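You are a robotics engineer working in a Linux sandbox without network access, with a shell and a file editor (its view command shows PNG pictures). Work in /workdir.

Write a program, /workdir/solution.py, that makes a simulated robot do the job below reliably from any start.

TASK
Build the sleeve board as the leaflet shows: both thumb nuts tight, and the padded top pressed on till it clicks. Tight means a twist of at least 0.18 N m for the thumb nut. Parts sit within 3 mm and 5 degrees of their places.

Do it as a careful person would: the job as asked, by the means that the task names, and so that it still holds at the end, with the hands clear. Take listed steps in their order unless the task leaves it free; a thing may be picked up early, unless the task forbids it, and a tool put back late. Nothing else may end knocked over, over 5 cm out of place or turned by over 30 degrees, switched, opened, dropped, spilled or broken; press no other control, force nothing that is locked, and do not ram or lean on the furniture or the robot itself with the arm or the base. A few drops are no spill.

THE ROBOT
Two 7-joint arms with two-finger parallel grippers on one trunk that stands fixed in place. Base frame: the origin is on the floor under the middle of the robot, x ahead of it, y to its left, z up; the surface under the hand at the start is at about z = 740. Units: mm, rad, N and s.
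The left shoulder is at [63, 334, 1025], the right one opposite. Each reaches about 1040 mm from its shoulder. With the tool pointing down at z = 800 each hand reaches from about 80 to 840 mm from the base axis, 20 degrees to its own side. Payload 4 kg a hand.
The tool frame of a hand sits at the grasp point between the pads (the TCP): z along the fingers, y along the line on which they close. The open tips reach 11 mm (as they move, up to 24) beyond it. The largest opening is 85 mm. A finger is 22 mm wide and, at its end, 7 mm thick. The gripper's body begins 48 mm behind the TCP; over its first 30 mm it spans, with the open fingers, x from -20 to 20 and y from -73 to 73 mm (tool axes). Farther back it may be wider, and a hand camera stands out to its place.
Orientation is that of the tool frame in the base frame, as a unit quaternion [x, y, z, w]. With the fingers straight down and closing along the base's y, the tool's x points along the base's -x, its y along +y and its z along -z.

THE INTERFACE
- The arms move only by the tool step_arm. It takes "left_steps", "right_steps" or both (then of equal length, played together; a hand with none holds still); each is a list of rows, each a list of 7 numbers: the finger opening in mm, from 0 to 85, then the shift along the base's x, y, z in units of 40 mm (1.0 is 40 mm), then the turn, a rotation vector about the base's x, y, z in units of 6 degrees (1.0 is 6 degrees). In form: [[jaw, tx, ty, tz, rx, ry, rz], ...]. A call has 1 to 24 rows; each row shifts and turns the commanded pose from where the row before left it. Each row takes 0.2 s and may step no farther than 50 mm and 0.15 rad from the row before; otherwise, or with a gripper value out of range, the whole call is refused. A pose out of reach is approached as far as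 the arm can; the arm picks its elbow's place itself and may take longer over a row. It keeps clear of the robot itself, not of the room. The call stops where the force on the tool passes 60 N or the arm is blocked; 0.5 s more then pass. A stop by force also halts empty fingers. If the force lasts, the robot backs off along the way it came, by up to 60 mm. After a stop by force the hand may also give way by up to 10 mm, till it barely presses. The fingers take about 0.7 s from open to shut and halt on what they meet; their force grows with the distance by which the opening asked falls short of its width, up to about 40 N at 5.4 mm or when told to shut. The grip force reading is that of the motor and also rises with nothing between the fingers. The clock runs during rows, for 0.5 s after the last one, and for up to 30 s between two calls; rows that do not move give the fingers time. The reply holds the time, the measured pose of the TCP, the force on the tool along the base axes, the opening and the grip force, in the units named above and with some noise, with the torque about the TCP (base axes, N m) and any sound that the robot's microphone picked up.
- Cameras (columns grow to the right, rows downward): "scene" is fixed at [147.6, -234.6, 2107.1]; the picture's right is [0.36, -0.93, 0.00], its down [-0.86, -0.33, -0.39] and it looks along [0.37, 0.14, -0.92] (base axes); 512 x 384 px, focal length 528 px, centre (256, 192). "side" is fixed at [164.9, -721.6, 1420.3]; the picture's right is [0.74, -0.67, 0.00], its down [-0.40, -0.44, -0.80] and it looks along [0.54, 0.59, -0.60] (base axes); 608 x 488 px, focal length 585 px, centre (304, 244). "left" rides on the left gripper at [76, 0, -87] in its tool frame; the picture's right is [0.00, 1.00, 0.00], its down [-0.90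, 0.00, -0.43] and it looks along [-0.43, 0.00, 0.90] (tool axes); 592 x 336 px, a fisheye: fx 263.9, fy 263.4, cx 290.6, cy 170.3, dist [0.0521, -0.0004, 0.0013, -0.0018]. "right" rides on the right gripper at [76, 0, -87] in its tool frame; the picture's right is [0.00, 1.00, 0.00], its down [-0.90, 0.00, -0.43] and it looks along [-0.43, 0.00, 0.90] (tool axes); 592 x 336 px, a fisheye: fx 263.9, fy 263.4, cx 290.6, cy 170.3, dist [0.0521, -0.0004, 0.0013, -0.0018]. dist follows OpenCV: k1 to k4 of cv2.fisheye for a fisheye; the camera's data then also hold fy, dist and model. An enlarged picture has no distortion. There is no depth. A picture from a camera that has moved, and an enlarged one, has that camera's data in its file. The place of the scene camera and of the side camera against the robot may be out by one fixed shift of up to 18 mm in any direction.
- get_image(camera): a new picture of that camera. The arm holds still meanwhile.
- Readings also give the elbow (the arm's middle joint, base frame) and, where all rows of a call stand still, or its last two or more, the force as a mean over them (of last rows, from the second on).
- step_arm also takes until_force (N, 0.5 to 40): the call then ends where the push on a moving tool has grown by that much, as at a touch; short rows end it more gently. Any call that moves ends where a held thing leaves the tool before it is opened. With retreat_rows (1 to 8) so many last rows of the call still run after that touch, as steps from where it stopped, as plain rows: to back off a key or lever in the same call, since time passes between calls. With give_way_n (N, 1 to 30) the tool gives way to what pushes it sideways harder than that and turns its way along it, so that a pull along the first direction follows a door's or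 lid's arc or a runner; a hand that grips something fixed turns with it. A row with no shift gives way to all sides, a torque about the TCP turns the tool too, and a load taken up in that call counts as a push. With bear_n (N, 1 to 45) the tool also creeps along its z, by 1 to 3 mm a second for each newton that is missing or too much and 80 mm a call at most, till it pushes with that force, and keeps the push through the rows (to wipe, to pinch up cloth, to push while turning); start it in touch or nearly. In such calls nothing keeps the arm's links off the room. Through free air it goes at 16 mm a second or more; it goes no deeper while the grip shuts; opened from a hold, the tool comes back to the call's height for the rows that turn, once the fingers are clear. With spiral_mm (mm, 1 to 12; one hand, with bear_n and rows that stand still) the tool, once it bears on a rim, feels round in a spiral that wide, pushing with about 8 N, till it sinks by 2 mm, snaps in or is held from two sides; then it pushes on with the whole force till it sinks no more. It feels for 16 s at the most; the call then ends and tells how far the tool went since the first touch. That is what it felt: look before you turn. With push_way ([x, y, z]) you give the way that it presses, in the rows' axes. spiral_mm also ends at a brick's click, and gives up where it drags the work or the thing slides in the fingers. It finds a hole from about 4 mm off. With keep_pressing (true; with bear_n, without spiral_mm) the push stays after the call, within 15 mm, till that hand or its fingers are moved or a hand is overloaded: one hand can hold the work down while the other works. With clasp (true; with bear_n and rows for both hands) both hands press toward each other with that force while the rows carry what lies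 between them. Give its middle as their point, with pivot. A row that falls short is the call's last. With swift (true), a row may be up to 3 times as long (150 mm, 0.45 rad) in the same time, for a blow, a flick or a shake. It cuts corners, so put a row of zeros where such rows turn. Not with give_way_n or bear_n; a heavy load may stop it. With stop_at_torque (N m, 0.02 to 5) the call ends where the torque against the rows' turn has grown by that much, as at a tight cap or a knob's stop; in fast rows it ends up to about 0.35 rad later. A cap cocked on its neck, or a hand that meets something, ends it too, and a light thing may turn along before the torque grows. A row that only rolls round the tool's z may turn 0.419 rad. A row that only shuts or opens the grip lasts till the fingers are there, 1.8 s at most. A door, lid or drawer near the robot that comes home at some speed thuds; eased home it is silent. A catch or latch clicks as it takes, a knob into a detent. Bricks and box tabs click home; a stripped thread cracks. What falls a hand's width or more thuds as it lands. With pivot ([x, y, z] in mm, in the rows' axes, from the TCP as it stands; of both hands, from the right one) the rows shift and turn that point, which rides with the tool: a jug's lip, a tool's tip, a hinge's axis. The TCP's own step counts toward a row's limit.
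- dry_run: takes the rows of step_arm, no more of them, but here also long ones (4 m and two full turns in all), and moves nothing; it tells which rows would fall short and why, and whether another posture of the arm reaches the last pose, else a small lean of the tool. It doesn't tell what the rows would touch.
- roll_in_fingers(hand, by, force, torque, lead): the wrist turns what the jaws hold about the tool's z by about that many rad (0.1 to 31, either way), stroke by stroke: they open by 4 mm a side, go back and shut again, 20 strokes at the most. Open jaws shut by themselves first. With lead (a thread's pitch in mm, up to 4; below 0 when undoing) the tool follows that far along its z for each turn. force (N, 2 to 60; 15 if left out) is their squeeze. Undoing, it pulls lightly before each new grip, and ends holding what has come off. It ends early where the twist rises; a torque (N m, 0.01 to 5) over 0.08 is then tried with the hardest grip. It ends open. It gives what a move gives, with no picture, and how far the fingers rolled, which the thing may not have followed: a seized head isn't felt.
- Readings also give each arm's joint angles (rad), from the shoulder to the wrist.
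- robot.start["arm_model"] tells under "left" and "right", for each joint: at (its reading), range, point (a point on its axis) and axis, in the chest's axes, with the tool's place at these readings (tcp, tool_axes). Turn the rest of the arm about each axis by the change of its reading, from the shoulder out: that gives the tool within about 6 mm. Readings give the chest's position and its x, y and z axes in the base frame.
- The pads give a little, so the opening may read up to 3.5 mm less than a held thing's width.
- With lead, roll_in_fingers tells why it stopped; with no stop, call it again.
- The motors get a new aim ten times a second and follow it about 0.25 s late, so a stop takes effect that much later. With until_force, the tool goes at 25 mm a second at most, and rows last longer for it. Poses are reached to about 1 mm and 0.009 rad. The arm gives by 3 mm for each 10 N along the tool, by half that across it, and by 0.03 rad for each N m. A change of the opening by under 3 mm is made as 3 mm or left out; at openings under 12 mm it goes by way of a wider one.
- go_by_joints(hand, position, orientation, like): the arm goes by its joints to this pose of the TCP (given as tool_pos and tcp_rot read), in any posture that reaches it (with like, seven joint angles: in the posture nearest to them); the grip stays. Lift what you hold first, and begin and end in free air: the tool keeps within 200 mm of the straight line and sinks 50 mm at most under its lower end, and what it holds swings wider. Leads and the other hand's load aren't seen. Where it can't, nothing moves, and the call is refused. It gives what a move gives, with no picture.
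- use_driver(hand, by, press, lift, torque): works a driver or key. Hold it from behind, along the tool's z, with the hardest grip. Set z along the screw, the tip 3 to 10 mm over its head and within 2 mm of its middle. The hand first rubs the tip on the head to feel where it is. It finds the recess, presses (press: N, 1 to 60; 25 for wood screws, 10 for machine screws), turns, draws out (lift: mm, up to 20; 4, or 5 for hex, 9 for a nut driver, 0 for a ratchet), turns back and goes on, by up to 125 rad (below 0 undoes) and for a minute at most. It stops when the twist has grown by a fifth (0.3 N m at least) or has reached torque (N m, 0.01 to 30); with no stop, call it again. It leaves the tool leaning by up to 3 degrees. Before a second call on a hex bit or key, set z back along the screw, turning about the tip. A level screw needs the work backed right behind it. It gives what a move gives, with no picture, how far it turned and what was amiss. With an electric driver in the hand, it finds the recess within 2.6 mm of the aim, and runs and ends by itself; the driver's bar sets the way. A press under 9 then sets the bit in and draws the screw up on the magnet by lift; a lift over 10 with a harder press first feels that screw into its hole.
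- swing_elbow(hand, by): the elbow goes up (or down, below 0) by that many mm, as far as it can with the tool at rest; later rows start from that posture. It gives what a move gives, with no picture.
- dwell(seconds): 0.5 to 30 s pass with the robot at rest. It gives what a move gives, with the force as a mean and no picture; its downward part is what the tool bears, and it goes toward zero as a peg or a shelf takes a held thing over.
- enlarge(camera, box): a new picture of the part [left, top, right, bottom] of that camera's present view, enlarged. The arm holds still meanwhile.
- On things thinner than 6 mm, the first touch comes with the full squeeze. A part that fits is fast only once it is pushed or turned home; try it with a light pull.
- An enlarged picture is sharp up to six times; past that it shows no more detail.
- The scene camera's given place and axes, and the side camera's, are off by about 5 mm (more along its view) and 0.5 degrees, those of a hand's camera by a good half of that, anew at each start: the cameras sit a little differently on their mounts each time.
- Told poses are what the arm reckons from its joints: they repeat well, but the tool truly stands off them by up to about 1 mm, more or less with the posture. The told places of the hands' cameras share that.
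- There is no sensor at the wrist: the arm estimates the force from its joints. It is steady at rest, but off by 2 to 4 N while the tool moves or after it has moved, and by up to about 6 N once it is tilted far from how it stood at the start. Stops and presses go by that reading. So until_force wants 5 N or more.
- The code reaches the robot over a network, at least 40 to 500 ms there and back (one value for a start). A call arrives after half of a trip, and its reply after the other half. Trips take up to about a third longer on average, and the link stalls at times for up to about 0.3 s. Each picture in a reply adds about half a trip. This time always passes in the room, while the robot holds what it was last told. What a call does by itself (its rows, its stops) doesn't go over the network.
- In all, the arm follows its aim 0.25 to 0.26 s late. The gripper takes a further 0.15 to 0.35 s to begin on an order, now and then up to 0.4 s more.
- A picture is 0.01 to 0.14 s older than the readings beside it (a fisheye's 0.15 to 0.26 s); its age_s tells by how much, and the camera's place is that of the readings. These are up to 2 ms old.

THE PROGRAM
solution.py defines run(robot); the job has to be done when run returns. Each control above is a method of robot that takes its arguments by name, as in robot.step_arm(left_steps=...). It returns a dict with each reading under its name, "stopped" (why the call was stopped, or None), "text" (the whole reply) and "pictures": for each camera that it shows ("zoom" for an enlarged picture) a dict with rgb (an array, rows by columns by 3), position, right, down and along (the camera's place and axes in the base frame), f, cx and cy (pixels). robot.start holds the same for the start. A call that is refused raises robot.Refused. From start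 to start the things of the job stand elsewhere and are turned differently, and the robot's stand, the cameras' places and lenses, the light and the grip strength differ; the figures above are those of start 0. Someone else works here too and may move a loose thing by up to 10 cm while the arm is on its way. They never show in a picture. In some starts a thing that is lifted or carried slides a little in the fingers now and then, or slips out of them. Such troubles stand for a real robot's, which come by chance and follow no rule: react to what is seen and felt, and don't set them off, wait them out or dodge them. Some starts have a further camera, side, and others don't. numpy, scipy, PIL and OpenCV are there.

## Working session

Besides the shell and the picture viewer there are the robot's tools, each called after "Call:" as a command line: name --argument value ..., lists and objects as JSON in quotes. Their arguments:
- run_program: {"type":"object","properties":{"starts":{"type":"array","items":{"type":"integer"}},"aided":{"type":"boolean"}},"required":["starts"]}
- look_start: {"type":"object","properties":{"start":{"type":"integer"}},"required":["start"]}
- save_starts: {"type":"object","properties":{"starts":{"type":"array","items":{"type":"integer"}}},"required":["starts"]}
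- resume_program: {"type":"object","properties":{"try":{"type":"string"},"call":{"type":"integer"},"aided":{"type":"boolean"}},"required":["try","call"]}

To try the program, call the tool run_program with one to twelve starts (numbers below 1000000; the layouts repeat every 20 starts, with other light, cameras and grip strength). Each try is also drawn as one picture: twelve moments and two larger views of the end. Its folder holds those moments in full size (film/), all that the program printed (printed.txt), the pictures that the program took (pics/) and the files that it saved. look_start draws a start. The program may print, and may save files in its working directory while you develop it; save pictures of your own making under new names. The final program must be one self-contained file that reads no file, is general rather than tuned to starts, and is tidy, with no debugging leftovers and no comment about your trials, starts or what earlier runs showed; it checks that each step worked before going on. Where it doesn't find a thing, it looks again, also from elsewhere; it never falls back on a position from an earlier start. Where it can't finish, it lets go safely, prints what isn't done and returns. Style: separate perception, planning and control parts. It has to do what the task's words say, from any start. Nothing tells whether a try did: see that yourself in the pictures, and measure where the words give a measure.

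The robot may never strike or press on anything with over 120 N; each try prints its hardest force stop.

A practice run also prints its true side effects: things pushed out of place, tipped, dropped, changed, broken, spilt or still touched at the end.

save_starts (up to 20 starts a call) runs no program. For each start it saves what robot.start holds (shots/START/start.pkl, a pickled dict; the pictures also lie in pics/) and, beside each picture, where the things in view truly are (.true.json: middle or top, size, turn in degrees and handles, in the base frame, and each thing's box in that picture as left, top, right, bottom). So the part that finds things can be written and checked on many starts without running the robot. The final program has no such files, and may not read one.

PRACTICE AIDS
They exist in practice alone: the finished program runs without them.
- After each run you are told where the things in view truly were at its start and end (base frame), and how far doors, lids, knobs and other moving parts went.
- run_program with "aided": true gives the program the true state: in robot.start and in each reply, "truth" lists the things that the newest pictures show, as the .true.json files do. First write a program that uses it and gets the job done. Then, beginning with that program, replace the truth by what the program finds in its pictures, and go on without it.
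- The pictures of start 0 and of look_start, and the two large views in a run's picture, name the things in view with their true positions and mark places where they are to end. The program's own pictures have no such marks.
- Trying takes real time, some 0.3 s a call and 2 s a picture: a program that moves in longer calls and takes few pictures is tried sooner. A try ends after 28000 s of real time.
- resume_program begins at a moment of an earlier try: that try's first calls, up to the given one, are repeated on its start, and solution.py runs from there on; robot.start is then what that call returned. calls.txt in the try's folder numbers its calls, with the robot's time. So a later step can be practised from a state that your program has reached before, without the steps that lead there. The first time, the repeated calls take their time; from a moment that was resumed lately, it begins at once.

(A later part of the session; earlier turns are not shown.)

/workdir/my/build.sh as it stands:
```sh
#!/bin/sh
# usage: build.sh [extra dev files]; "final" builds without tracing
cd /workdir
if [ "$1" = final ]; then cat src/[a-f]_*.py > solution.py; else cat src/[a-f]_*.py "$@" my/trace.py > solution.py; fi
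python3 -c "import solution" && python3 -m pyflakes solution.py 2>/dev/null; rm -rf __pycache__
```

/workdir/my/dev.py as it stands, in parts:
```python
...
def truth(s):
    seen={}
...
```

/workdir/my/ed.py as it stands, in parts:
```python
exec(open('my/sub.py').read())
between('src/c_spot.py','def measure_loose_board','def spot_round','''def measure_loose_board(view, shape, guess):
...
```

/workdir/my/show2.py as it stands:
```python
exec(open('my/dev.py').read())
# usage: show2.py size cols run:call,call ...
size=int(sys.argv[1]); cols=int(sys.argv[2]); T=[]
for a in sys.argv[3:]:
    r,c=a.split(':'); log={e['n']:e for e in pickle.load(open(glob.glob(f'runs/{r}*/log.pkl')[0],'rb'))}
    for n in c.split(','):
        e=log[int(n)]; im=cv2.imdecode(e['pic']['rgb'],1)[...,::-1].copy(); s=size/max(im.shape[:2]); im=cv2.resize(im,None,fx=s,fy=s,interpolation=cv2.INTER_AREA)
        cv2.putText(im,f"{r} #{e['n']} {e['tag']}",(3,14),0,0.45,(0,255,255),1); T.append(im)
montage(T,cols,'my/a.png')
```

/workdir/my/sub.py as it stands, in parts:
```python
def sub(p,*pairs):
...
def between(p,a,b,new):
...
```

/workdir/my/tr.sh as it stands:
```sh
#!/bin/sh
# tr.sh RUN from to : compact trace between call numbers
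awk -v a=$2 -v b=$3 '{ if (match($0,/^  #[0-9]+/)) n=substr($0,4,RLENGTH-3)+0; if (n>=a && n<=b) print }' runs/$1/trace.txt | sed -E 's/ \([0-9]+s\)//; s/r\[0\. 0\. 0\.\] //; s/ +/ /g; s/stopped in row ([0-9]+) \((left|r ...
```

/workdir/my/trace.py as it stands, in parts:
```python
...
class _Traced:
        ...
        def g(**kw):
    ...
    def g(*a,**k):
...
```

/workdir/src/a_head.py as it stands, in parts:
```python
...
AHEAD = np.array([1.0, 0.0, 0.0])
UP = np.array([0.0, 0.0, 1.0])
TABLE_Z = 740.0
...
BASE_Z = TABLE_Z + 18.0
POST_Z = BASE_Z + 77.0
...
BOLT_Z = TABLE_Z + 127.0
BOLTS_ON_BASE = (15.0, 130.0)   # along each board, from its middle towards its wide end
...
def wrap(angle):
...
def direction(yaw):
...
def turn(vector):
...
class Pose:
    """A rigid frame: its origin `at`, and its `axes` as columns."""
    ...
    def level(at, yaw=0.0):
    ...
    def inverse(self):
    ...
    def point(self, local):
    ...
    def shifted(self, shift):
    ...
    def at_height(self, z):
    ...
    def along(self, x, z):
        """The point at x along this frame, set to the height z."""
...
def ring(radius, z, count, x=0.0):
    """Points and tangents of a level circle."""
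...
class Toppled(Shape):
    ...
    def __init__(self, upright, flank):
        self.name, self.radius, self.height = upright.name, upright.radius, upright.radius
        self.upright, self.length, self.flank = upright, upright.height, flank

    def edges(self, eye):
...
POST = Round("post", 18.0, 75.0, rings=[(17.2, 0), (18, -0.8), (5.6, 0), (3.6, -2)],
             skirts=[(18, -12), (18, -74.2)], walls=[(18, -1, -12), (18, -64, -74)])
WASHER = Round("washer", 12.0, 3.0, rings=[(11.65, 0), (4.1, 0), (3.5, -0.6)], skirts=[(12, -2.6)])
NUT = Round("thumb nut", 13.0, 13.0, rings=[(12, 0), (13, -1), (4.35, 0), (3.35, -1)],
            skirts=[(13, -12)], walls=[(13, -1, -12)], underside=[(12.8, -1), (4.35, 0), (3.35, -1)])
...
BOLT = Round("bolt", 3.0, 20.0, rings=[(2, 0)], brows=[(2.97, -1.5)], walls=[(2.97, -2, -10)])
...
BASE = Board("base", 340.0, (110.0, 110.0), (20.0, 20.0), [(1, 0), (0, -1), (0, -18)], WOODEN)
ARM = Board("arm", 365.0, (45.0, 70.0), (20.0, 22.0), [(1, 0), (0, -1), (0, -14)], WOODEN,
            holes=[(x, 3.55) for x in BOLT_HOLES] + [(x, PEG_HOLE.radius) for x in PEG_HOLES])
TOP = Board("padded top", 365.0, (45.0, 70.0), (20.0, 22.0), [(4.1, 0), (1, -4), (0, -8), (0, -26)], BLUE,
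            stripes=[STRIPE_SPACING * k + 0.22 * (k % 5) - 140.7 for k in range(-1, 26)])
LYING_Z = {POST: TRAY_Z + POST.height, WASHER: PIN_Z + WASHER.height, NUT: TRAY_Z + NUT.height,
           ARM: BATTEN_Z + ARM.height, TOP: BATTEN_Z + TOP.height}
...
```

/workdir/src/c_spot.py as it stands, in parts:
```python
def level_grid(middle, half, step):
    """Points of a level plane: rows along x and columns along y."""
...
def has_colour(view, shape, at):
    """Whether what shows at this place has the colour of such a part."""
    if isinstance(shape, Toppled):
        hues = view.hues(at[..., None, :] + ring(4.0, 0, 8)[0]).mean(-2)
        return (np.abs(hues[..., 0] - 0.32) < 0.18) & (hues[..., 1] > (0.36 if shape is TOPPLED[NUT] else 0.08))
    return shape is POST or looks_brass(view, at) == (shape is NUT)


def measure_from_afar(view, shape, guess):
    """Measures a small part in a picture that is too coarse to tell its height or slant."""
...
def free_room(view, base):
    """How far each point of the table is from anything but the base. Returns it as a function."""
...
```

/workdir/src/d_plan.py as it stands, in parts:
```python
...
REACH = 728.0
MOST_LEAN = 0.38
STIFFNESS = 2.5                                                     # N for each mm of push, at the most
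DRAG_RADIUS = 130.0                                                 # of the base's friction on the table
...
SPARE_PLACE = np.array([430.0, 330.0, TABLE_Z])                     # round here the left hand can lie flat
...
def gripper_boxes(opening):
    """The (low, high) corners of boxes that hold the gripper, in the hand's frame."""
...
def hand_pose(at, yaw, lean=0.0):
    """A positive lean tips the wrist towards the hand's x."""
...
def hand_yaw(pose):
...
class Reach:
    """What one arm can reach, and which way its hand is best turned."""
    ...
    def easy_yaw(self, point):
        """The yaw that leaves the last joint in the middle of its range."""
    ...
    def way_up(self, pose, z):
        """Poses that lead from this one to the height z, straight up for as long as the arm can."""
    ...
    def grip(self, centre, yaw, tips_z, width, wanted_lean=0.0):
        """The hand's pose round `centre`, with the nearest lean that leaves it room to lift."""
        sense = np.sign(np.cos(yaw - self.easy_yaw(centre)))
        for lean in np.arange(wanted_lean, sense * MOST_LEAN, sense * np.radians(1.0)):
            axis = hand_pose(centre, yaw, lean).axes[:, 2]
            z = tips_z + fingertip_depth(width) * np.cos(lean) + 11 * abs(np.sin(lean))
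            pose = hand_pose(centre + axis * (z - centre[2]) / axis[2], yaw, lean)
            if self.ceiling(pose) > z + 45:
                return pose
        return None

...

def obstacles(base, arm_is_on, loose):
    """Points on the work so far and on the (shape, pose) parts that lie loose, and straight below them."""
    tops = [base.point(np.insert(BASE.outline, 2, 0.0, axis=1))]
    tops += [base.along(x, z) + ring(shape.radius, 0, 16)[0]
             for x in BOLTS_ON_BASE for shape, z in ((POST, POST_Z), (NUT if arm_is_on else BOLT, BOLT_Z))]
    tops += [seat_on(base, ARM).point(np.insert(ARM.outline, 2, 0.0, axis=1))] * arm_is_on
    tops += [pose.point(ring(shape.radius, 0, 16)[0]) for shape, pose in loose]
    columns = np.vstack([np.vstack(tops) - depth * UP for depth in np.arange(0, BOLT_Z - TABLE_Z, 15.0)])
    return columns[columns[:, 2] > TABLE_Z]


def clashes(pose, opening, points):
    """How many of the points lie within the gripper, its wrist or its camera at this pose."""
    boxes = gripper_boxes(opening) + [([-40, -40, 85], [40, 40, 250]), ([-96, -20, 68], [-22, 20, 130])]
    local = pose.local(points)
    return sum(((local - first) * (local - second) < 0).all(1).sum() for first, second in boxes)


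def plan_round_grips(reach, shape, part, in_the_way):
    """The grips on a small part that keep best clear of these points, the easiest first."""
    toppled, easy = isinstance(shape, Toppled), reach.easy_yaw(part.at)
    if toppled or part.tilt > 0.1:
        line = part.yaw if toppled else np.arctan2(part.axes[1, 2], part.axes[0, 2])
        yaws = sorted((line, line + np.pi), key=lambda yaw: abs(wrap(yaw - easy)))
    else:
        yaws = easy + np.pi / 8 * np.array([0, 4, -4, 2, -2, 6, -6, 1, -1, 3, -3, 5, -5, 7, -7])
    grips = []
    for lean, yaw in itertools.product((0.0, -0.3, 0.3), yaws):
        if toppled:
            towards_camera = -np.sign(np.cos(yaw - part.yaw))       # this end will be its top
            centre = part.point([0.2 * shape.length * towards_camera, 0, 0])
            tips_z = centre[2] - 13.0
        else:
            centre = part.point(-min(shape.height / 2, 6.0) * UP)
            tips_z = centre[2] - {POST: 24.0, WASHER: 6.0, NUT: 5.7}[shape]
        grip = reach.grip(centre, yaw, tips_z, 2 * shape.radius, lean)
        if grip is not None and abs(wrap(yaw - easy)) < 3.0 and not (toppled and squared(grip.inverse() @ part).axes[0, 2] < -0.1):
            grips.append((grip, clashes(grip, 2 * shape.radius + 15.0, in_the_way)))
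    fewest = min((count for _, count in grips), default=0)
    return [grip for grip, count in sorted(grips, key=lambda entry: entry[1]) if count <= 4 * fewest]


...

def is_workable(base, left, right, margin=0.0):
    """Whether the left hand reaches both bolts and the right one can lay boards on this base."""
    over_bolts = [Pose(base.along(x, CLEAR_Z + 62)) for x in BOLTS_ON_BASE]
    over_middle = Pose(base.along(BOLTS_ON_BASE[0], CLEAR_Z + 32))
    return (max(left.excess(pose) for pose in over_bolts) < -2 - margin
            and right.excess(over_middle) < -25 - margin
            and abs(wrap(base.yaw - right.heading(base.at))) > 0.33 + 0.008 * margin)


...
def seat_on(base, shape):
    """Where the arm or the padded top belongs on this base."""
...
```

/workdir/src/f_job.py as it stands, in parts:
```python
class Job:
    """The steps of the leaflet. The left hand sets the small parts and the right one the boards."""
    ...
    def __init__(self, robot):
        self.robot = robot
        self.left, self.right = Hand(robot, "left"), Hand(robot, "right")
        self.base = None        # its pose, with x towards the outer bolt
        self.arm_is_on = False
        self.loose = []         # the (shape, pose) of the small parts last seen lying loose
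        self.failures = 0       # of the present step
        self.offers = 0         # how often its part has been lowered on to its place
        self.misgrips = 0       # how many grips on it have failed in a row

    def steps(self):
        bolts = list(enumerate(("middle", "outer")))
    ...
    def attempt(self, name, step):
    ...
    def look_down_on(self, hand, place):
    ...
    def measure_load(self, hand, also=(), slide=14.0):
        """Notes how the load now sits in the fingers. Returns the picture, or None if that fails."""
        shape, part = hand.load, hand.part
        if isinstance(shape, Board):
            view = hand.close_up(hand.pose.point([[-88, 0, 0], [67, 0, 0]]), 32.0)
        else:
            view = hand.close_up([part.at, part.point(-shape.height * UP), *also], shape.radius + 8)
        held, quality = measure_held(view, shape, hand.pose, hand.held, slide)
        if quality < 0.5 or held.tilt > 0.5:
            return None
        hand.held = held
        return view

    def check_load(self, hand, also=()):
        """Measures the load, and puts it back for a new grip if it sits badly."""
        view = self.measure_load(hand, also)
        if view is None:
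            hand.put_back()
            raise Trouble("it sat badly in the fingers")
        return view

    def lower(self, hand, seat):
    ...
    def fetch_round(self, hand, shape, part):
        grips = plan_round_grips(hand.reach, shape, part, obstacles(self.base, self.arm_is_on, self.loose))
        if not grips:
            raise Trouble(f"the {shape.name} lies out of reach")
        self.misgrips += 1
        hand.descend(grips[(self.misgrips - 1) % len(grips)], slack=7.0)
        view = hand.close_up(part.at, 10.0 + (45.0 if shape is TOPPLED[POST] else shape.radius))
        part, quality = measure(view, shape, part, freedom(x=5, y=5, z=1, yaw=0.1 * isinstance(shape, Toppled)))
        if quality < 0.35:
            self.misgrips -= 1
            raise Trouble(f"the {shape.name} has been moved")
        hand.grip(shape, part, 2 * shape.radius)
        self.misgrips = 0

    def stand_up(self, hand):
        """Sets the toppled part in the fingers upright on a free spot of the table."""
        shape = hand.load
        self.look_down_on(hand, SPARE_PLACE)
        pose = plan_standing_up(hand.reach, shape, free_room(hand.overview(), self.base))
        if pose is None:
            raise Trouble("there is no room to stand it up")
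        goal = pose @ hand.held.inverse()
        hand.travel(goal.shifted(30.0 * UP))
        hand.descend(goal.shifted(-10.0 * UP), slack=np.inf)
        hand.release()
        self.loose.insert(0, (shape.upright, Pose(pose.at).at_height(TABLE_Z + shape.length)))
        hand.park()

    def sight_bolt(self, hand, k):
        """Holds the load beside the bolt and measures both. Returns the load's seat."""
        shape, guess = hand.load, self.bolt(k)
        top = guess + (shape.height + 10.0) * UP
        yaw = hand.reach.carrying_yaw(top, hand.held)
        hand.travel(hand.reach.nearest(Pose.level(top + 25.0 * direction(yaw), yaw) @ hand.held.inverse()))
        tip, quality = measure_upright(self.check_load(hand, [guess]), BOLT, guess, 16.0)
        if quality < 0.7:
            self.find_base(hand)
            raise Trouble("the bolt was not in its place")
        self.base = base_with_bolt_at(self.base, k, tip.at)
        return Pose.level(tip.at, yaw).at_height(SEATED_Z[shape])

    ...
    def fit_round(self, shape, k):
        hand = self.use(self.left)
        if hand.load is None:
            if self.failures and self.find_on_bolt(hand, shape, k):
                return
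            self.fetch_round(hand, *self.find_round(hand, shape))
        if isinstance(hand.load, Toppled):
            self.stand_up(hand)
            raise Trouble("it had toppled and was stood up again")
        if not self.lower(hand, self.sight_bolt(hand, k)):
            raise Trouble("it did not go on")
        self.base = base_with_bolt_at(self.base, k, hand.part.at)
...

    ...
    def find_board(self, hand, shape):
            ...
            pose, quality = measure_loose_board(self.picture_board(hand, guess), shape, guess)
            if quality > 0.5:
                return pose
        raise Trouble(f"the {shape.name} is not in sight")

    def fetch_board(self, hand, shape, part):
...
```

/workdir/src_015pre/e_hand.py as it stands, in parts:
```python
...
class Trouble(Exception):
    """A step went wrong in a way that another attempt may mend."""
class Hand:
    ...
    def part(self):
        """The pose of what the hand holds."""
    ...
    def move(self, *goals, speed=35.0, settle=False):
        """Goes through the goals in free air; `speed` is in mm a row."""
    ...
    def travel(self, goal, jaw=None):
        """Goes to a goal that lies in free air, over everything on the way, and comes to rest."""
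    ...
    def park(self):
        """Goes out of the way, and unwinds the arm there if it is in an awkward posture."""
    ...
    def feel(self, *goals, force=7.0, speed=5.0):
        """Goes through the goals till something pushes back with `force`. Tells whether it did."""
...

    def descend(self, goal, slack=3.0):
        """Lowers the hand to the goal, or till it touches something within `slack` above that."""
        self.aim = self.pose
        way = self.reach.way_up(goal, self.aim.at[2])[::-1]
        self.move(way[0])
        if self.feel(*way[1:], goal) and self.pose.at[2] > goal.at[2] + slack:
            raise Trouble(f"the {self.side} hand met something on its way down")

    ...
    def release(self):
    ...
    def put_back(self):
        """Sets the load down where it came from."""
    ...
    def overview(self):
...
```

```bash
cd /workdir && my/tr.sh 017_start2117 329 352 200 | grep -E "identify|nut on|fetch|find_round" | cut -c1-150; my/tr.sh 017_start2117 484 490 200 | grep -E "identify|nut on|fetch|find_round|measure" | cut -c1-150; echo;  my/tr.sh 017_start2116 200 999 200 | grep -E "identify.* (0\.[6-9].|1.00)\)| on the|fetch.*TOUCH|short|stand|find_round.*pic" | cut -c1-190
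```

```text
the nut on the middle bolt: FORCED DROP
 #345 707.0 find_round<fit_round l [598.2,158.7,910.5] F[0.6,-1.4,-0.5] w40.8 j-0.50 
 #346 pic left find_round<fit_round
 = identify ['thumb nut'] (thumb nut [596.71 158.29 753.38] 0.94)
 #347 710.1 fetch_round<fit_round l [596.5,158.3,910.3] F[1.0,-0.9,-0.7] w40.8 j-0.51 
 #348 715.5 fetch_round<fit_round l until=7.0 [596.9,158.9,797.5] F[1.1,-1.4,-1.8] w40.8 j-0.59 
 #349 717.3 fetch_round<fit_round l until=7.0 [596.2,158.8,775.6] F[0.2,-1.1,0.2] w40.8 j-0.61  TOUCH
the nut on the middle bolt: the left hand met something on its way down
 #484 pic left find_round<fit_round
 = identify ['thumb nut'] (thumb nut [616.38 183.02 766. ] 0.76)
 #485 1030.4 fetch_round<fit_round l [616.4,183.2,912.7] F[0.2,-0.3,0.2] w40.8 j-1.71 
 #486 1035.8 fetch_round<fit_round l until=7.0 [616.7,183.0,795.5] F[0.7,-2.0,-0.3] w40.8 j-1.74 
 #487 1037.2 fetch_round<fit_round l until=7.0 [616.5,183.0,777.6] F[1.1,-1.0,0.2] w40.8 j-1.74 
 #488 pic left fetch_round<fit_round
 = measure ['thumb nut'] ([615.74 182.9 765.89] 0.68)
 #489 1039.3 fetch_round<fit_round l [616.7,182.8,778.1] F[1.0,-1.1,0.3] w26.0 j-1.74 

 = identify ['washer'] (washer [544.25 72.06 763.72] 0.87)
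 #211 424.8 fetch_round<fit_round l until=7.0 [546.9,77.4,869.7] F[-0.1,-0.7,1.2] w39.2 j1.02  TOUCH
the washer on the outer bolt: the left hand met something on its way down
 = identify ['thumb nut'] (thumb nut [686.97 178.81 759.02] 0.93)
 = identify ['thumb nut'] (thumb nut [683.05 268.82 759.46] 0.93)
the washer on the outer bolt: no loose washer is in sight
 = identify ['washer'] (washer [543.89 72.02 763.83] 0.84)
 #263 558.9 fetch_round<fit_round l until=7.0 [549.8,70.8,873.8] F[1.0,2.0,2.0] w38.8 j-0.72  TOUCH
the washer on the outer bolt: the left hand met something on its way down
 = identify ['thumb nut'] (thumb nut [682.88 268.81 759.34] 0.95)
 = identify ['thumb nut'] (thumb nut [686.85 178.84 759.54] 0.94)
the washer on the outer bolt: no loose washer is in sight
GAVE UP the washer on the outer bolt
 = identify ['thumb nut'] (thumb nut [686.95 178.68 759.82] r[ 0. 0. 42.] 0.89)
the nut on the middle bolt: FORCED DROP
 = identify ['thumb nut~'] (thumb nut~ [771.69 100.15 759.77] r[ 0. 0. 119.52] 0.62)
the nut on the middle bolt: the left hand fell short
 = identify ['thumb nut~'] (thumb nut~ [ 880.27 -153.28 774.51] r[ 0. 0. 146.71] 0.66)
the nut on the middle bolt: the thumb nut lies out of reach
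the nut on the middle bolt: the thumb nut has been moved
 = identify ['thumb nut~'] (thumb nut~ [770.13 100.38 748.9 ] r[ 0. 0. 118.66] 0.64)
 #387 879.3 look_down_on<stand_up l [766.8,106.7,919.6] F[-1.0,-0.9,0.6] w24.0 j-1.99 
 #388 883.1 look_down_on<stand_up l [429.8,329.2,1049.9] F[0.2,-0.7,-1.1] w24.0 j-0.85 
 #389 pic left stand_up<fit_round
 = plan_standing_up ['thumb nut~'] [450. 350. 751.44] r[ 69.28 35.71 -109.54]
 #390 887.8 stand_up<fit_round l [444.4,340.6,798.6] F[-1.4,1.4,1.8] w24.0 j-0.52 
 #391 888.6 stand_up<fit_round l [443.7,341.3,798.4] F[-1.4,0.3,1.0] w24.0 j-0.52 
 #392 891.3 stand_up<fit_round l until=7.0 [444.0,341.0,764.1] F[-0.5,-0.4,1.0] w24.0 j-0.57  TOUCH
 #393 892.5 stand_up<fit_round l [444.0,341.0,764.1] F[-0.7,-0.4,0.4] w39.2 j-0.57 
 #394 894.5 stand_up<fit_round l [443.4,341.1,911.3] F[-2.3,-0.4,-2.9] w39.2 j-0.53 
 #395 897.0 stand_up<fit_round l [348.7,560.8,999.9] F[-0.9,-1.6,-2.1] w39.2 j0.50 
 #396 901.2 stand_up<fit_round go_b l posit=[350.0,560.0,1000.0] orien=[0.944254898063589,0.3292152601003198,0.0,0.0] like=[-0.67,0.2,0.0,1.85,0.0,1.1,0.0] [350.1,559.2,999.3] F[-0.1,0.6,-1.
the nut on the middle bolt: it had toppled and was stood up again
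 = identify ['thumb nut'] (thumb nut [447.09 343.91 753.26] 0.95)
 = identify ['thumb nut'] (thumb nut [683.06 268.6 759.61] 0.91)
the nut on the outer bolt: FORCED DROP
 = identify ['thumb nut'] (thumb nut [700.22 241.34 758.64] 0.80)
the nut on the outer bolt: FORCED DROP
 = identify ['thumb nut'] (thumb nut [553.05 52.86 773.4 ] 0.90)
 #477 1076.4 fetch_round<fit_round l until=7.0 [553.6,52.2,871.3] F[-2.6,-0.4,0.6] w40.8 j-1.06  TOUCH
the nut on the outer bolt: the left hand met something on its way down
the nut on the outer bolt: no loose thumb nut is in sight
 = identify ['thumb nut'] (thumb nut [552.91 52.91 772.79] 0.91)
 #539 1239.3 fetch_round<fit_round l until=7.0 [559.6,54.6,873.7] F[-1.0,0.8,1.1] w41.2 j-0.82  TOUCH
the nut on the outer bolt: the left hand met something on its way down
the nut on the outer bolt: no loose thumb nut is in sight
GAVE UP the nut on the outer bolt
```

```bash
cd /workdir && grep -E "pic left (look_for|find_round)" runs/017_start2117/trace.txt | awk '{print $1}' | tr '\n' ' '; python3 my/show2.py 440 4 017_start2117:344,346,484,488 017_start2108:239,243 017_start2116:209,475 2>&1 | tail -3; my/tr.sh 017_start2116 330 386 330 | grep -B3 -A1 -E "fell short|out of reach$"
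```

```text
 #330 734.6 fetch_round<fit_round l [729.7,114.2,909.5] F[0.4,0.9,1.2] w41.2 j-0.40 {'left hand out of reach,approached as far as the arm can': 'row 4 (row 4: joint 4 at its end (1 is at the shoulder); short by 3.0 mm and 0.07 rad)'} 
 #331 735.9 fetch_round<fit_round l [730.1,114.5,909.2] F[1.1,0.0,-1.1] w41.2 j-0.59 {'left hand out of reach,approached as far as the arm can': 'row 3 (row 3: joint 4 at its end (1 is at the shoulder); short by 4.0 mm and 0.122 rad)'} 
the nut on the middle bolt: the left hand fell short
 #332 738.5 find_on_bolt<fit_round l [617.7,-17.5,911.3] F[0.8,0.1,-0.3] w41.2 j-0.24 
--
 #345 769.1 find_round<fit_round l [661.4,-31.8,910.5] F[0.7,1.0,0.7] w41.2 j-1.27 
 #346 pic left find_round<fit_round
 = identify ['thumb nut~'] (thumb nut~ [ 880.27 -153.28 774.51] r[ 0. 0. 146.71] 0.66)
the nut on the middle bolt: the thumb nut lies out of reach
 #347 775.8 find_on_bolt<fit_round l [617.6,-18.1,911.4] F[-0.5,-0.6,-2.8] w41.2 j-0.24 
```

View /workdir/my/a.png

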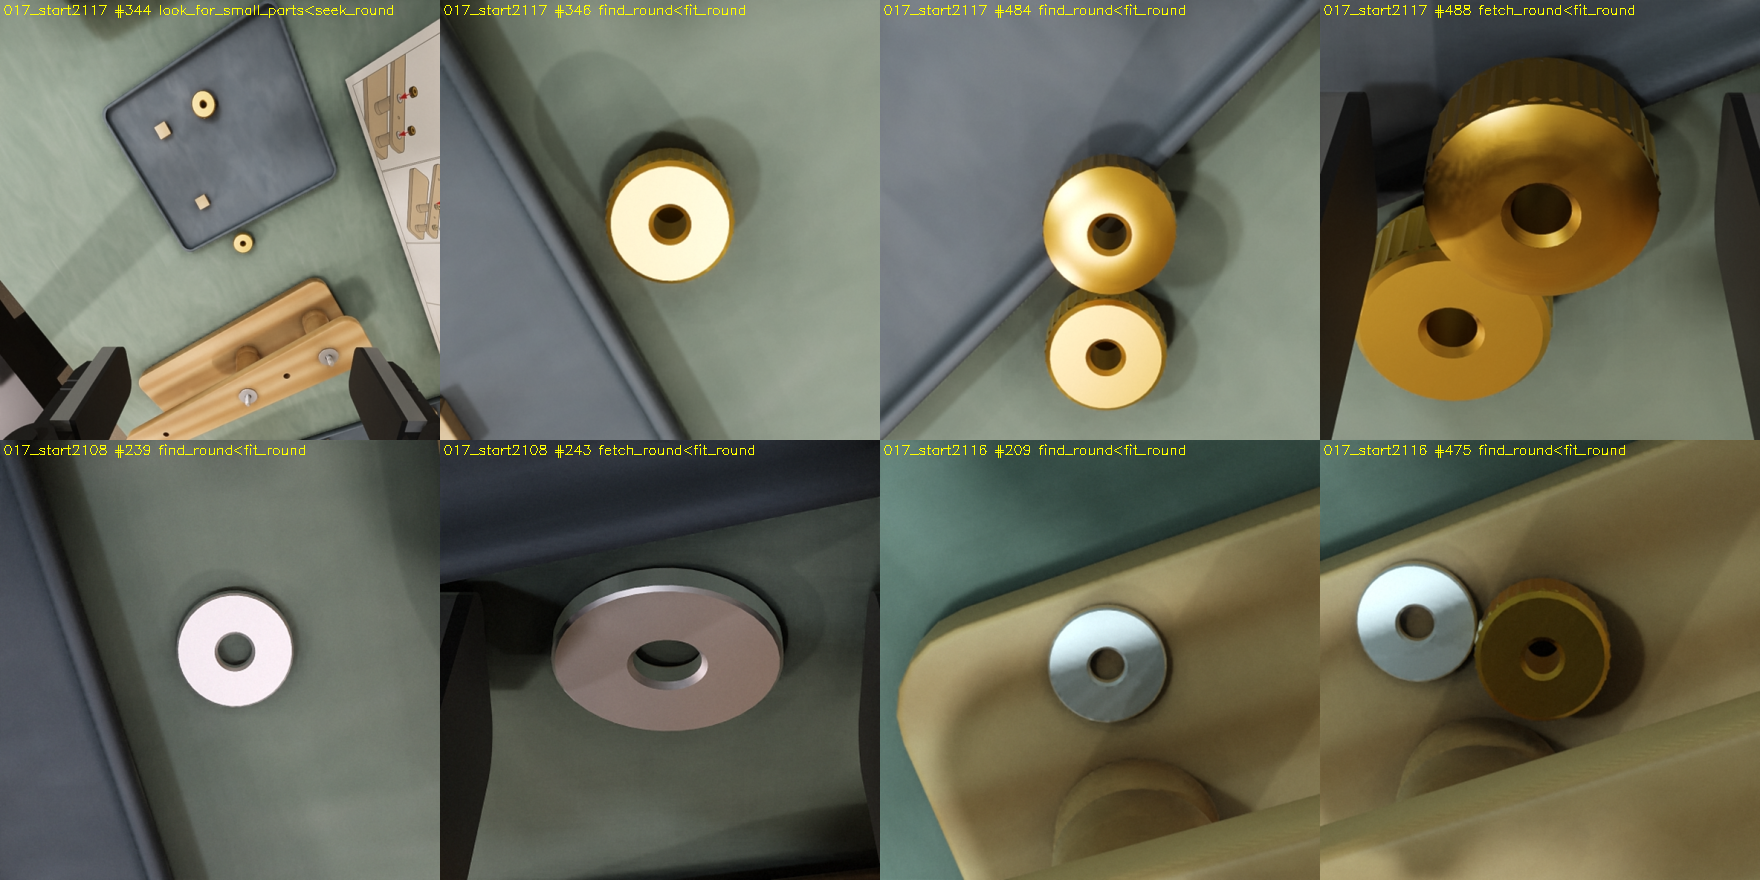

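```bash
cd /workdir && python3 - <<'E'
exec(open('my/sub.py').read())
sub('src/a_head.py',
('''        self.name, self.radius, self.height = upright.name, upright.radius, upright.radius
        self.upright, self.length, self.flank = upright, upright.height, flank
''','''        self.name, self.radius, self.length, self.flank = upright.name, upright.radius, upright.height, flank
        self.upright, self.top_face = upright, Pose(-self.length / 2 * AHEAD, turn([0, -np.pi / 2, 0]))
'''))
sub('src/d_plan.py',
("MOST_LEAN = 0.38\n","MOST_LEAN = 0.38                                                    # of a hand, for the sake of reach\nMOST_TILT = 0.5                                                     # of a load that can still be set in place\n"),
("        for lean in np.arange(wanted_lean, sense * MOST_LEAN, sense * np.radians(1.0)):","        for lean in wanted_lean + sense * np.arange(0.0, MOST_LEAN, np.radians(1.0)):"))
between('src/d_plan.py','def plan_round_grips','def is_workable','''def grip_on_round(reach, shape, part, yaw, lean):
    """The hand's pose for such a grip on a small part, or None if it cannot be had."""
    if isinstance(shape, Toppled):
        towards_camera = -np.sign(np.cos(yaw - part.yaw))       # this end will be its top
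        centre = part.point(0.2 * shape.length * towards_camera * AHEAD)
        grip = reach.grip(centre, yaw, centre[2] - 13.0, 2 * shape.radius, lean)
        return grip if grip is not None and (grip.inverse() @ part).axes[0, 2] > -0.1 else None
    depth, to_corner = {POST: (24.0, 0.0), WASHER: (6.0, 8.0), NUT: (5.7, 4.0)}[shape]
    centre = part.point(-min(shape.height / 2, 6.0) * UP)
    centre -= to_corner * np.sign(lean) * direction(yaw)        # leaning fingertips reach lowest with one corner
    return reach.grip(centre, yaw, centre[2] - depth, 2 * shape.radius, lean)


def plan_round_grips(reach, shape, part, in_the_way):
    """The grips on a small part that keep best clear of these points, the easiest first."""
    easy = reach.easy_yaw(part.at)
    if isinstance(shape, Toppled) or part.tilt > 0.1:
        line = part.yaw if isinstance(shape, Toppled) else np.arctan2(part.axes[1, 2], part.axes[0, 2])
        spins = sorted((spin for spin in wrap(line - easy + np.array([0, np.pi])) if abs(spin) < 3.0), key=abs)
    else:
        spins = np.pi / 8 * np.array([0, 4, 2, -2, 1, -3, 3, -1, -4, 6, -6, 5, -5, 7, -7])
    grips = [grip_on_round(reach, shape, part, easy + spin, lean)
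             for lean in (0.0, -0.3, 0.3, -0.6, 0.6) for spin in spins]
    grips = [(grip, clashes(grip, 2 * shape.radius + 15.0, in_the_way)) for grip in grips if grip is not None]
    fewest = min((count for _, count in grips), default=0)
    return [grip for grip, count in sorted(grips, key=lambda entry: entry[1]) if count <= 4 * fewest]


def plan_setting_aside(reach, shape, held, room):
    """The pose at which a small part that sits askew is let go to settle upright. None if there is no room."""
    spots = level_grid(SPARE_PLACE, (50, 70), 10.0).reshape(-1, 3)
    spot = spots[room(spots).argmax()]
    safe = 0.4 * np.arctan2(2 * shape.radius, shape.height)
    slant = np.clip(np.arctan2(held.axes[0, 2], held.axes[2, 2]), -safe, safe)
    foot = hand_pose(spot + shape.radius * abs(np.sin(slant)) * UP, reach.easy_yaw(spot) + 0.9, slant)
    return foot @ Pose(shape.height * UP) if room(spot) > 35.0 else None


''')
sub('src/f_job.py',
('''        if quality < 0.5 or held.tilt > 0.5:
            return None
        hand.held = held
        return view
''','''        if quality > 0.5:
            hand.held = held
        return view if quality > 0.5 and held.tilt < MOST_TILT else None
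'''),
('''"""Notes how the load now sits in the fingers. Returns the picture, or None if that fails."""''','''"""Notes how the load now sits in the fingers. Returns the picture, or None if it sits badly."""'''),
('''        """Measures the load, and puts it back for a new grip if it sits badly."""
        view = self.measure_load(hand, also)
        if view is None:
            hand.put_back()
            raise Trouble("it sat badly in the fingers")
        return view
''','''        """Measures the load, and sets it down for a new grip if it sits badly."""
        return self.measure_load(hand, also) or self.give_up_grip(hand)

    def give_up_grip(self, hand):
        if isinstance(hand.load, Board):
            hand.put_back()
        else:
            self.set_aside(hand)
        raise Trouble("it sat askew in the fingers and was set down")
'''),
('''        self.misgrips += 1
        hand.descend(grips''','''        self.misgrips += 1
        self.loose.insert(0, (shape, part))
        hand.reach_for(grips'''),
("len(grips)], slack=7.0)","len(grips)])"),
('''        self.misgrips = 0

    def stand_up''','''        if isinstance(shape, Toppled):
            hand.load, hand.held = shape.upright, hand.held @ shape.top_face
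        self.loose.pop(0)
        self.misgrips = 0
        hand.withdraw()

    def stand_up'''),
('''        if isinstance(hand.load, Toppled):
            self.stand_up(hand)
            raise Trouble("it had toppled and was stood up again")
''','''        if hand.held.tilt > MOST_TILT:
            self.give_up_grip(hand)
'''))
between('src/f_job.py','    def stand_up','    def sight_bolt','''    def set_aside(self, hand):
        """Sets the small part in the fingers upright on a free spot of the table."""
        shape = hand.load
        self.look_down_on(hand, SPARE_PLACE)
        pose = plan_setting_aside(hand.reach, shape, hand.held, free_room(hand.overview(), self.base))
        if pose is None:
            raise Trouble("there is no room to set it down")
        goal = pose @ hand.held.inverse()
        hand.travel(goal.shifted(40.0 * UP))
        hand.descend(goal.shifted(-10.0 * UP), slack=np.inf)
        hand.release()
        self.loose.insert(0, (shape, Pose(pose.point(-shape.height * UP)).at_height(TABLE_Z + shape.height)))
        hand.park()

''')
E
grep -n "way_up" src/*.py
```

```text
src/d_plan.py:78:    def way_up(self, pose, z):
src/e_hand.py:134:            self.move(*self.reach.way_up(self.aim, z), speed=25.0)
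src/e_hand.py:141:        above = self.reach.way_up(goal, self.clear_z)[::-1] if goal.at[2] < self.clear_z else []
src/e_hand.py:189:        way = self.reach.way_up(goal, self.aim.at[2])[::-1]
src/e_hand.py:238:            self.travel(self.reach.way_up(self.source, self.clear_z)[-1])
src/f_job.py:220:        hand.travel(hand.reach.way_up(goal, hand.clear_z + 3.0)[-1], jaw=0.0)
src/f_job.py:371:        hand.travel(hand.reach.way_up(grip, max(hand.clear_z, grip.at[2] + 50.0))[-1], jaw=width + 17.0)
```

```bash
cd /workdir && python3 - <<'E'
exec(open('my/sub.py').read())
sub('src/e_hand.py',('''    def descend(self, goal, slack=3.0):
        """Lowers the hand to the goal, or till it touches something within `slack` above that."""
        self.aim = self.pose
        way = self.reach.way_up(goal, self.aim.at[2])[::-1]
        self.move(way[0])
''','''    def descend(self, goal, slack=3.0, via=None):
        """Lowers the hand to the goal, or till it touches something within `slack` above that."""
        self.aim = self.pose
        way = self.reach.way_up(via or goal, self.aim.at[2])[::-1] + [via] * (via is not None)
        self.move(way[0])
'''))
sub('src/f_job.py',('''        self.misgrips += 1
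        self.loose.insert(0, (shape, part))
        hand.reach_for(grips[(self.misgrips - 1) % len(grips)])
''','''        grip = grips[self.misgrips % len(grips)]
        outside = grip @ Pose(60.0 * UP) if grip.tilt > MOST_TILT else None     # this grip reaches under the arm
        self.misgrips += 1
        self.loose.insert(0, (shape, part))
        hand.descend(grip, slack=7.0, via=outside)
'''),("        hand.withdraw()\n","        if outside:\n            hand.move(outside, speed=10.0)\n"))
sub('my/trace.py',("plan_standing_up","plan_setting_aside"))
E
grep -n "\.height" src/*.py | grep -v "Board\|board" | cut -c1-160; sed -n '/def fetch_round/,/def sight_bolt/p' src/f_job.py
```

```text
src/a_head.py:143:        self.name, self.radius, self.height = name, radius, height
src/a_head.py:173:        self.name, self.radius, self.length, self.flank = upright.name, upright.radius, upright.height, flank
src/a_head.py:203:        self.height = -self.profile[-1, 1]
src/a_head.py:270:LYING_Z = {POST: TRAY_Z + POST.height, WASHER: PIN_Z + WASHER.height, NUT: TRAY_Z + NUT.height,
src/a_head.py:271:           ARM: BATTEN_Z + ARM.height, TOP: BATTEN_Z + TOP.height}
src/c_spot.py:193:                    for pose in spot_round(view, shape, ARM_Z + shape.height, middle) if ARM.outside(arm, pose.at) < 0]
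src/d_plan.py:131:    centre = part.point(-min(shape.height / 2, 6.0) * UP)
src/d_plan.py:155:    safe = 0.4 * np.arctan2(2 * shape.radius, shape.height)
src/d_plan.py:158:    return foot @ Pose(shape.height * UP) if room(spot) > 35.0 else None
src/d_plan.py:215:    return TOP_Z + PEG_LENGTH if shape is TOP else BOLT_Z + shape.height
src/e_hand.py:67:        below = 0.0 if self.load is None else self.load.height + PEG_LENGTH * (self.load is TOP) - self.held.at[2]
src/f_job.py:179:            view = hand.close_up([part.at, part.point(-shape.height * UP), *also], shape.radius + 8)
src/f_job.py:295:        self.loose.insert(0, (shape, Pose(pose.point(-shape.height * UP)).at_height(TABLE_Z + shape.height)))
src/f_job.py:301:        top = guess + (shape.height + 10.0) * UP
src/f_job.py:345:        z = nut.at[2] - NUT.height + 3.0 + fingertip_depth(2 * NUT.radius)
src/f_job.py:369:        middle = part.point([self.GRIP_X, 0, -shape.height / 2])
src/f_job.py:370:        tips_z = middle[2] - shape.height / 2 - (10.0 if shape is ARM else 4.0)
    def fetch_round(self, hand, shape, part):
        grips = plan_round_grips(hand.reach, shape, part, obstacles(self.base, self.arm_is_on, self.loose))
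        if not grips:
            raise Trouble(f"the {shape.name} lies out of reach")
        grip = grips[self.misgrips % len(grips)]
        outside = grip @ Pose(60.0 * UP) if grip.tilt > MOST_TILT else None     # this grip reaches under the arm
        self.misgrips += 1
        self.loose.insert(0, (shape, part))
        hand.descend(grip, slack=7.0, via=outside)
        view = hand.close_up(part.at, 10.0 + (45.0 if shape is TOPPLED[POST] else shape.radius))
        part, quality = measure(view, shape, part, freedom(x=5, y=5, z=1, yaw=0.1 * isinstance(shape, Toppled)))
        if quality < 0.35:
            self.misgrips -= 1
            raise Trouble(f"the {shape.name} has been moved")
        hand.grip(shape, part, 2 * shape.radius)
        if isinstance(shape, Toppled):
            hand.load, hand.held = shape.upright, hand.held @ shape.top_face
        self.loose.pop(0)
        self.misgrips = 0
        if outside:
            hand.move(outside, speed=10.0)

    def set_aside(self, hand):
        """Sets the small part in the fingers upright on a free spot of the table."""
        shape = hand.load
        self.look_down_on(hand, SPARE_PLACE)
        pose = plan_setting_aside(hand.reach, shape, hand.held, free_room(hand.overview(), self.base))
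        if pose is None:
            raise Trouble("there is no room to set it down")
        goal = pose @ hand.held.inverse()
        hand.travel(goal.shifted(40.0 * UP))
        hand.descend(goal.shifted(-10.0 * UP), slack=np.inf)
        hand.release()
        self.loose.insert(0, (shape, Pose(pose.point(-shape.height * UP)).at_height(TABLE_Z + shape.height)))
        hand.park()

    def sight_bolt(self, hand, k):
```

```bash
cd /workdir && python3 - <<'E'
exec(open('my/sub.py').read())
between('src/d_plan.py','def obstacles','def grip_on_round','''def obstacles(base, arm_is_on, loose):
    """Points on the work so far and on the (shape, pose) parts that lie loose."""
    rings = [(POST, z) for z in np.arange(POST_Z, BASE_Z, -15.0)] + [(NUT if arm_is_on else BOLT, BOLT_Z)]
    points = [base.point(np.insert(BASE.outline, 2, 0.0, axis=1))]
    points += [base.along(x, z) + ring(shape.radius, 0, 16)[0] for x in BOLTS_ON_BASE for shape, z in rings]
    if arm_is_on:
        points += [seat_on(base, ARM).point(np.insert(ARM.outline, 2, z, axis=1)) for z in (0.0, -ARM.height)]
    return np.vstack(points + [pose.point(ring(shape.radius, 0, 16)[0]) for shape, pose in loose])


def run_in(grip):
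    """The pose from which a hand that lies flat slides in along its fingers, as it must under the arm."""
    return grip @ Pose(60.0 * UP) if grip.tilt > MOST_TILT else grip


def clashes(grip, opening, points):
    """How often the gripper, its wrist or its camera meets one of the points on its way down to this grip."""
    boxes = gripper_boxes(opening) + [([-40, -40, 85], [40, 40, 250]), ([-96, -20, 68], [-22, 20, 130])]
    way = [run_in(grip).shifted(z * UP) for z in np.arange(15.0, BOLT_Z - TABLE_Z, 15.0)] + [grip]
    local = np.vstack([pose.local(points) for pose in way])
    return sum(((local - first) * (local - second) < 0).all(1).sum() for first, second in boxes)


''')
sub('src/e_hand.py',("self.reach.way_up(via or goal, self.aim.at[2])[::-1] + [via] * (via is not None)\n","self.reach.way_up(via or goal, self.aim.at[2])[::-1]\n"),
("if self.feel(*way[1:], goal) and","if self.feel(*way[1:], via or goal, goal) and"))
sub('src/f_job.py',("        outside = grip @ Pose(60.0 * UP) if grip.tilt > MOST_TILT else None     # this grip reaches under the arm\n",""),
("via=outside","via=run_in(grip)"),("        if outside:\n            hand.move(outside, speed=10.0)\n","        if run_in(grip) is not grip:\n            hand.move(run_in(grip), speed=10.0)\n"))
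E
cat > my/t41.py <<'E'
exec(open('my/dev.py').read())
R=Reach([60,330,1025])
def show(shape,at,base,arm,loose=()):
    G=plan_round_grips(R,shape,Pose(at),obstacles(base,arm,loose)); O=obstacles(base,arm,loose)
    print(shape.name,at,len(G),[(round(wrap(hand_yaw(g)-R.easy_yaw(at)),1),round(float(np.arcsin(-g.axes[2,0])),2),int(clashes(g,2*shape.radius+15,O))) for g in G[:8]])
b=Pose.level([631,-25,758],np.radians(149))
show(WASHER,[541,75,762.5],b,True); show(NUT,[554,53,772.5],b,True)
show(WASHER,[634,191,743],Pose.level([643,-26,758],np.radians(90)),True)
bad=0
for s in range(20):
    T=truth(s); B=T['sleeve board base'][0]; b=Pose.level(B['centre'][:2]+[758],np.radians(B['yaw']))
    L=[(S,Pose(t['centre'][:2]+[LYING_Z[S]])) for S,n in((POST,'wooden post'),(WASHER,'washer'),(NUT,'thumb nut')) for t in T[n]]
    for i,(S,p) in enumerate(L):
        others=[x for j,x in enumerate(L) if j!=i and j>=i//2*2]; O=obstacles(b,S is not POST,others)
        G=plan_round_grips(R,S,p,O); g=G[0]; sp=wrap(hand_yaw(g)-R.easy_yaw(p.at))
        if abs(sp)>.01 or g.tilt>0.25 or clashes(g,2*S.radius+15,O): print(s,S.name,p.at,round(sp,2),round(g.tilt,2),clashes(g,2*S.radius+15,O))
E
python3 my/t41.py | sed 's/np.float64//g'
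```

```text
washer [541, 75, 762.5] 4 [((1.6), -0.6, 0), ((1.2), -0.6, 0), ((-1.6), 0.6, 0), ((-2.0), 0.6, 0)]
thumb nut [554, 53, 772.5] 2 [((1.6), -0.6, 1), ((-1.6), 0.6, 1)]
washer [634, 191, 743] 16 [((1.6), -0.3, 0), ((2.4), -0.3, 0), ((2.0), -0.3, 0), ((1.6), -0.6, 0), ((0.8), -0.58, 0), ((1.2), -0.6, 0), ((2.4), -0.6, 0), ((2.0), -0.6, 0)]
11 thumb nut [618. 230. 759.] 1.57 0.0 0
```

```bash
cd /workdir && cat > my/x_mix.py <<'E'
def _build(job):
    global _DROPS, _KEEP
    t = job.robot.start["truth"]; t = t["things"] if isinstance(t, dict) else t
    c = [x["centre"] for x in t if x["name"] == "sleeve board base"][0]
    if any(abs(c[0] - x) + abs(c[1] - y) < 4 for x, y in _SMALL):
        _DROPS = {(WASHER, 0): ["lift"], (WASHER, 1): ["carry"], (NUT, 0): ["carry"], (NUT, 1): ["lift", "carry"]}
        _KEEP = lambda name: "tighten" not in name and "top" not in name
    else:
        _DROPS = {ARM: ["carry"], TOP: ["carry"]}
        _KEEP = lambda name: "nut" not in name and "washer" not in name
    for name, step in job.steps():
        job.failures = job.offers = job.misgrips = 0
        while not job.attempt(name, step):
            job.failures += 1
            if job.failures == 7:
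                print("GAVE UP", name)
                if "arm" in name: return []
                break
    return []
Job.build = _build
_SMALL = [(585, -83), (644, -27), (631, -24), (582, -16)]
E
my/build.sh my/x_rec.py my/x_mix.py
```

```text
(no output)
```

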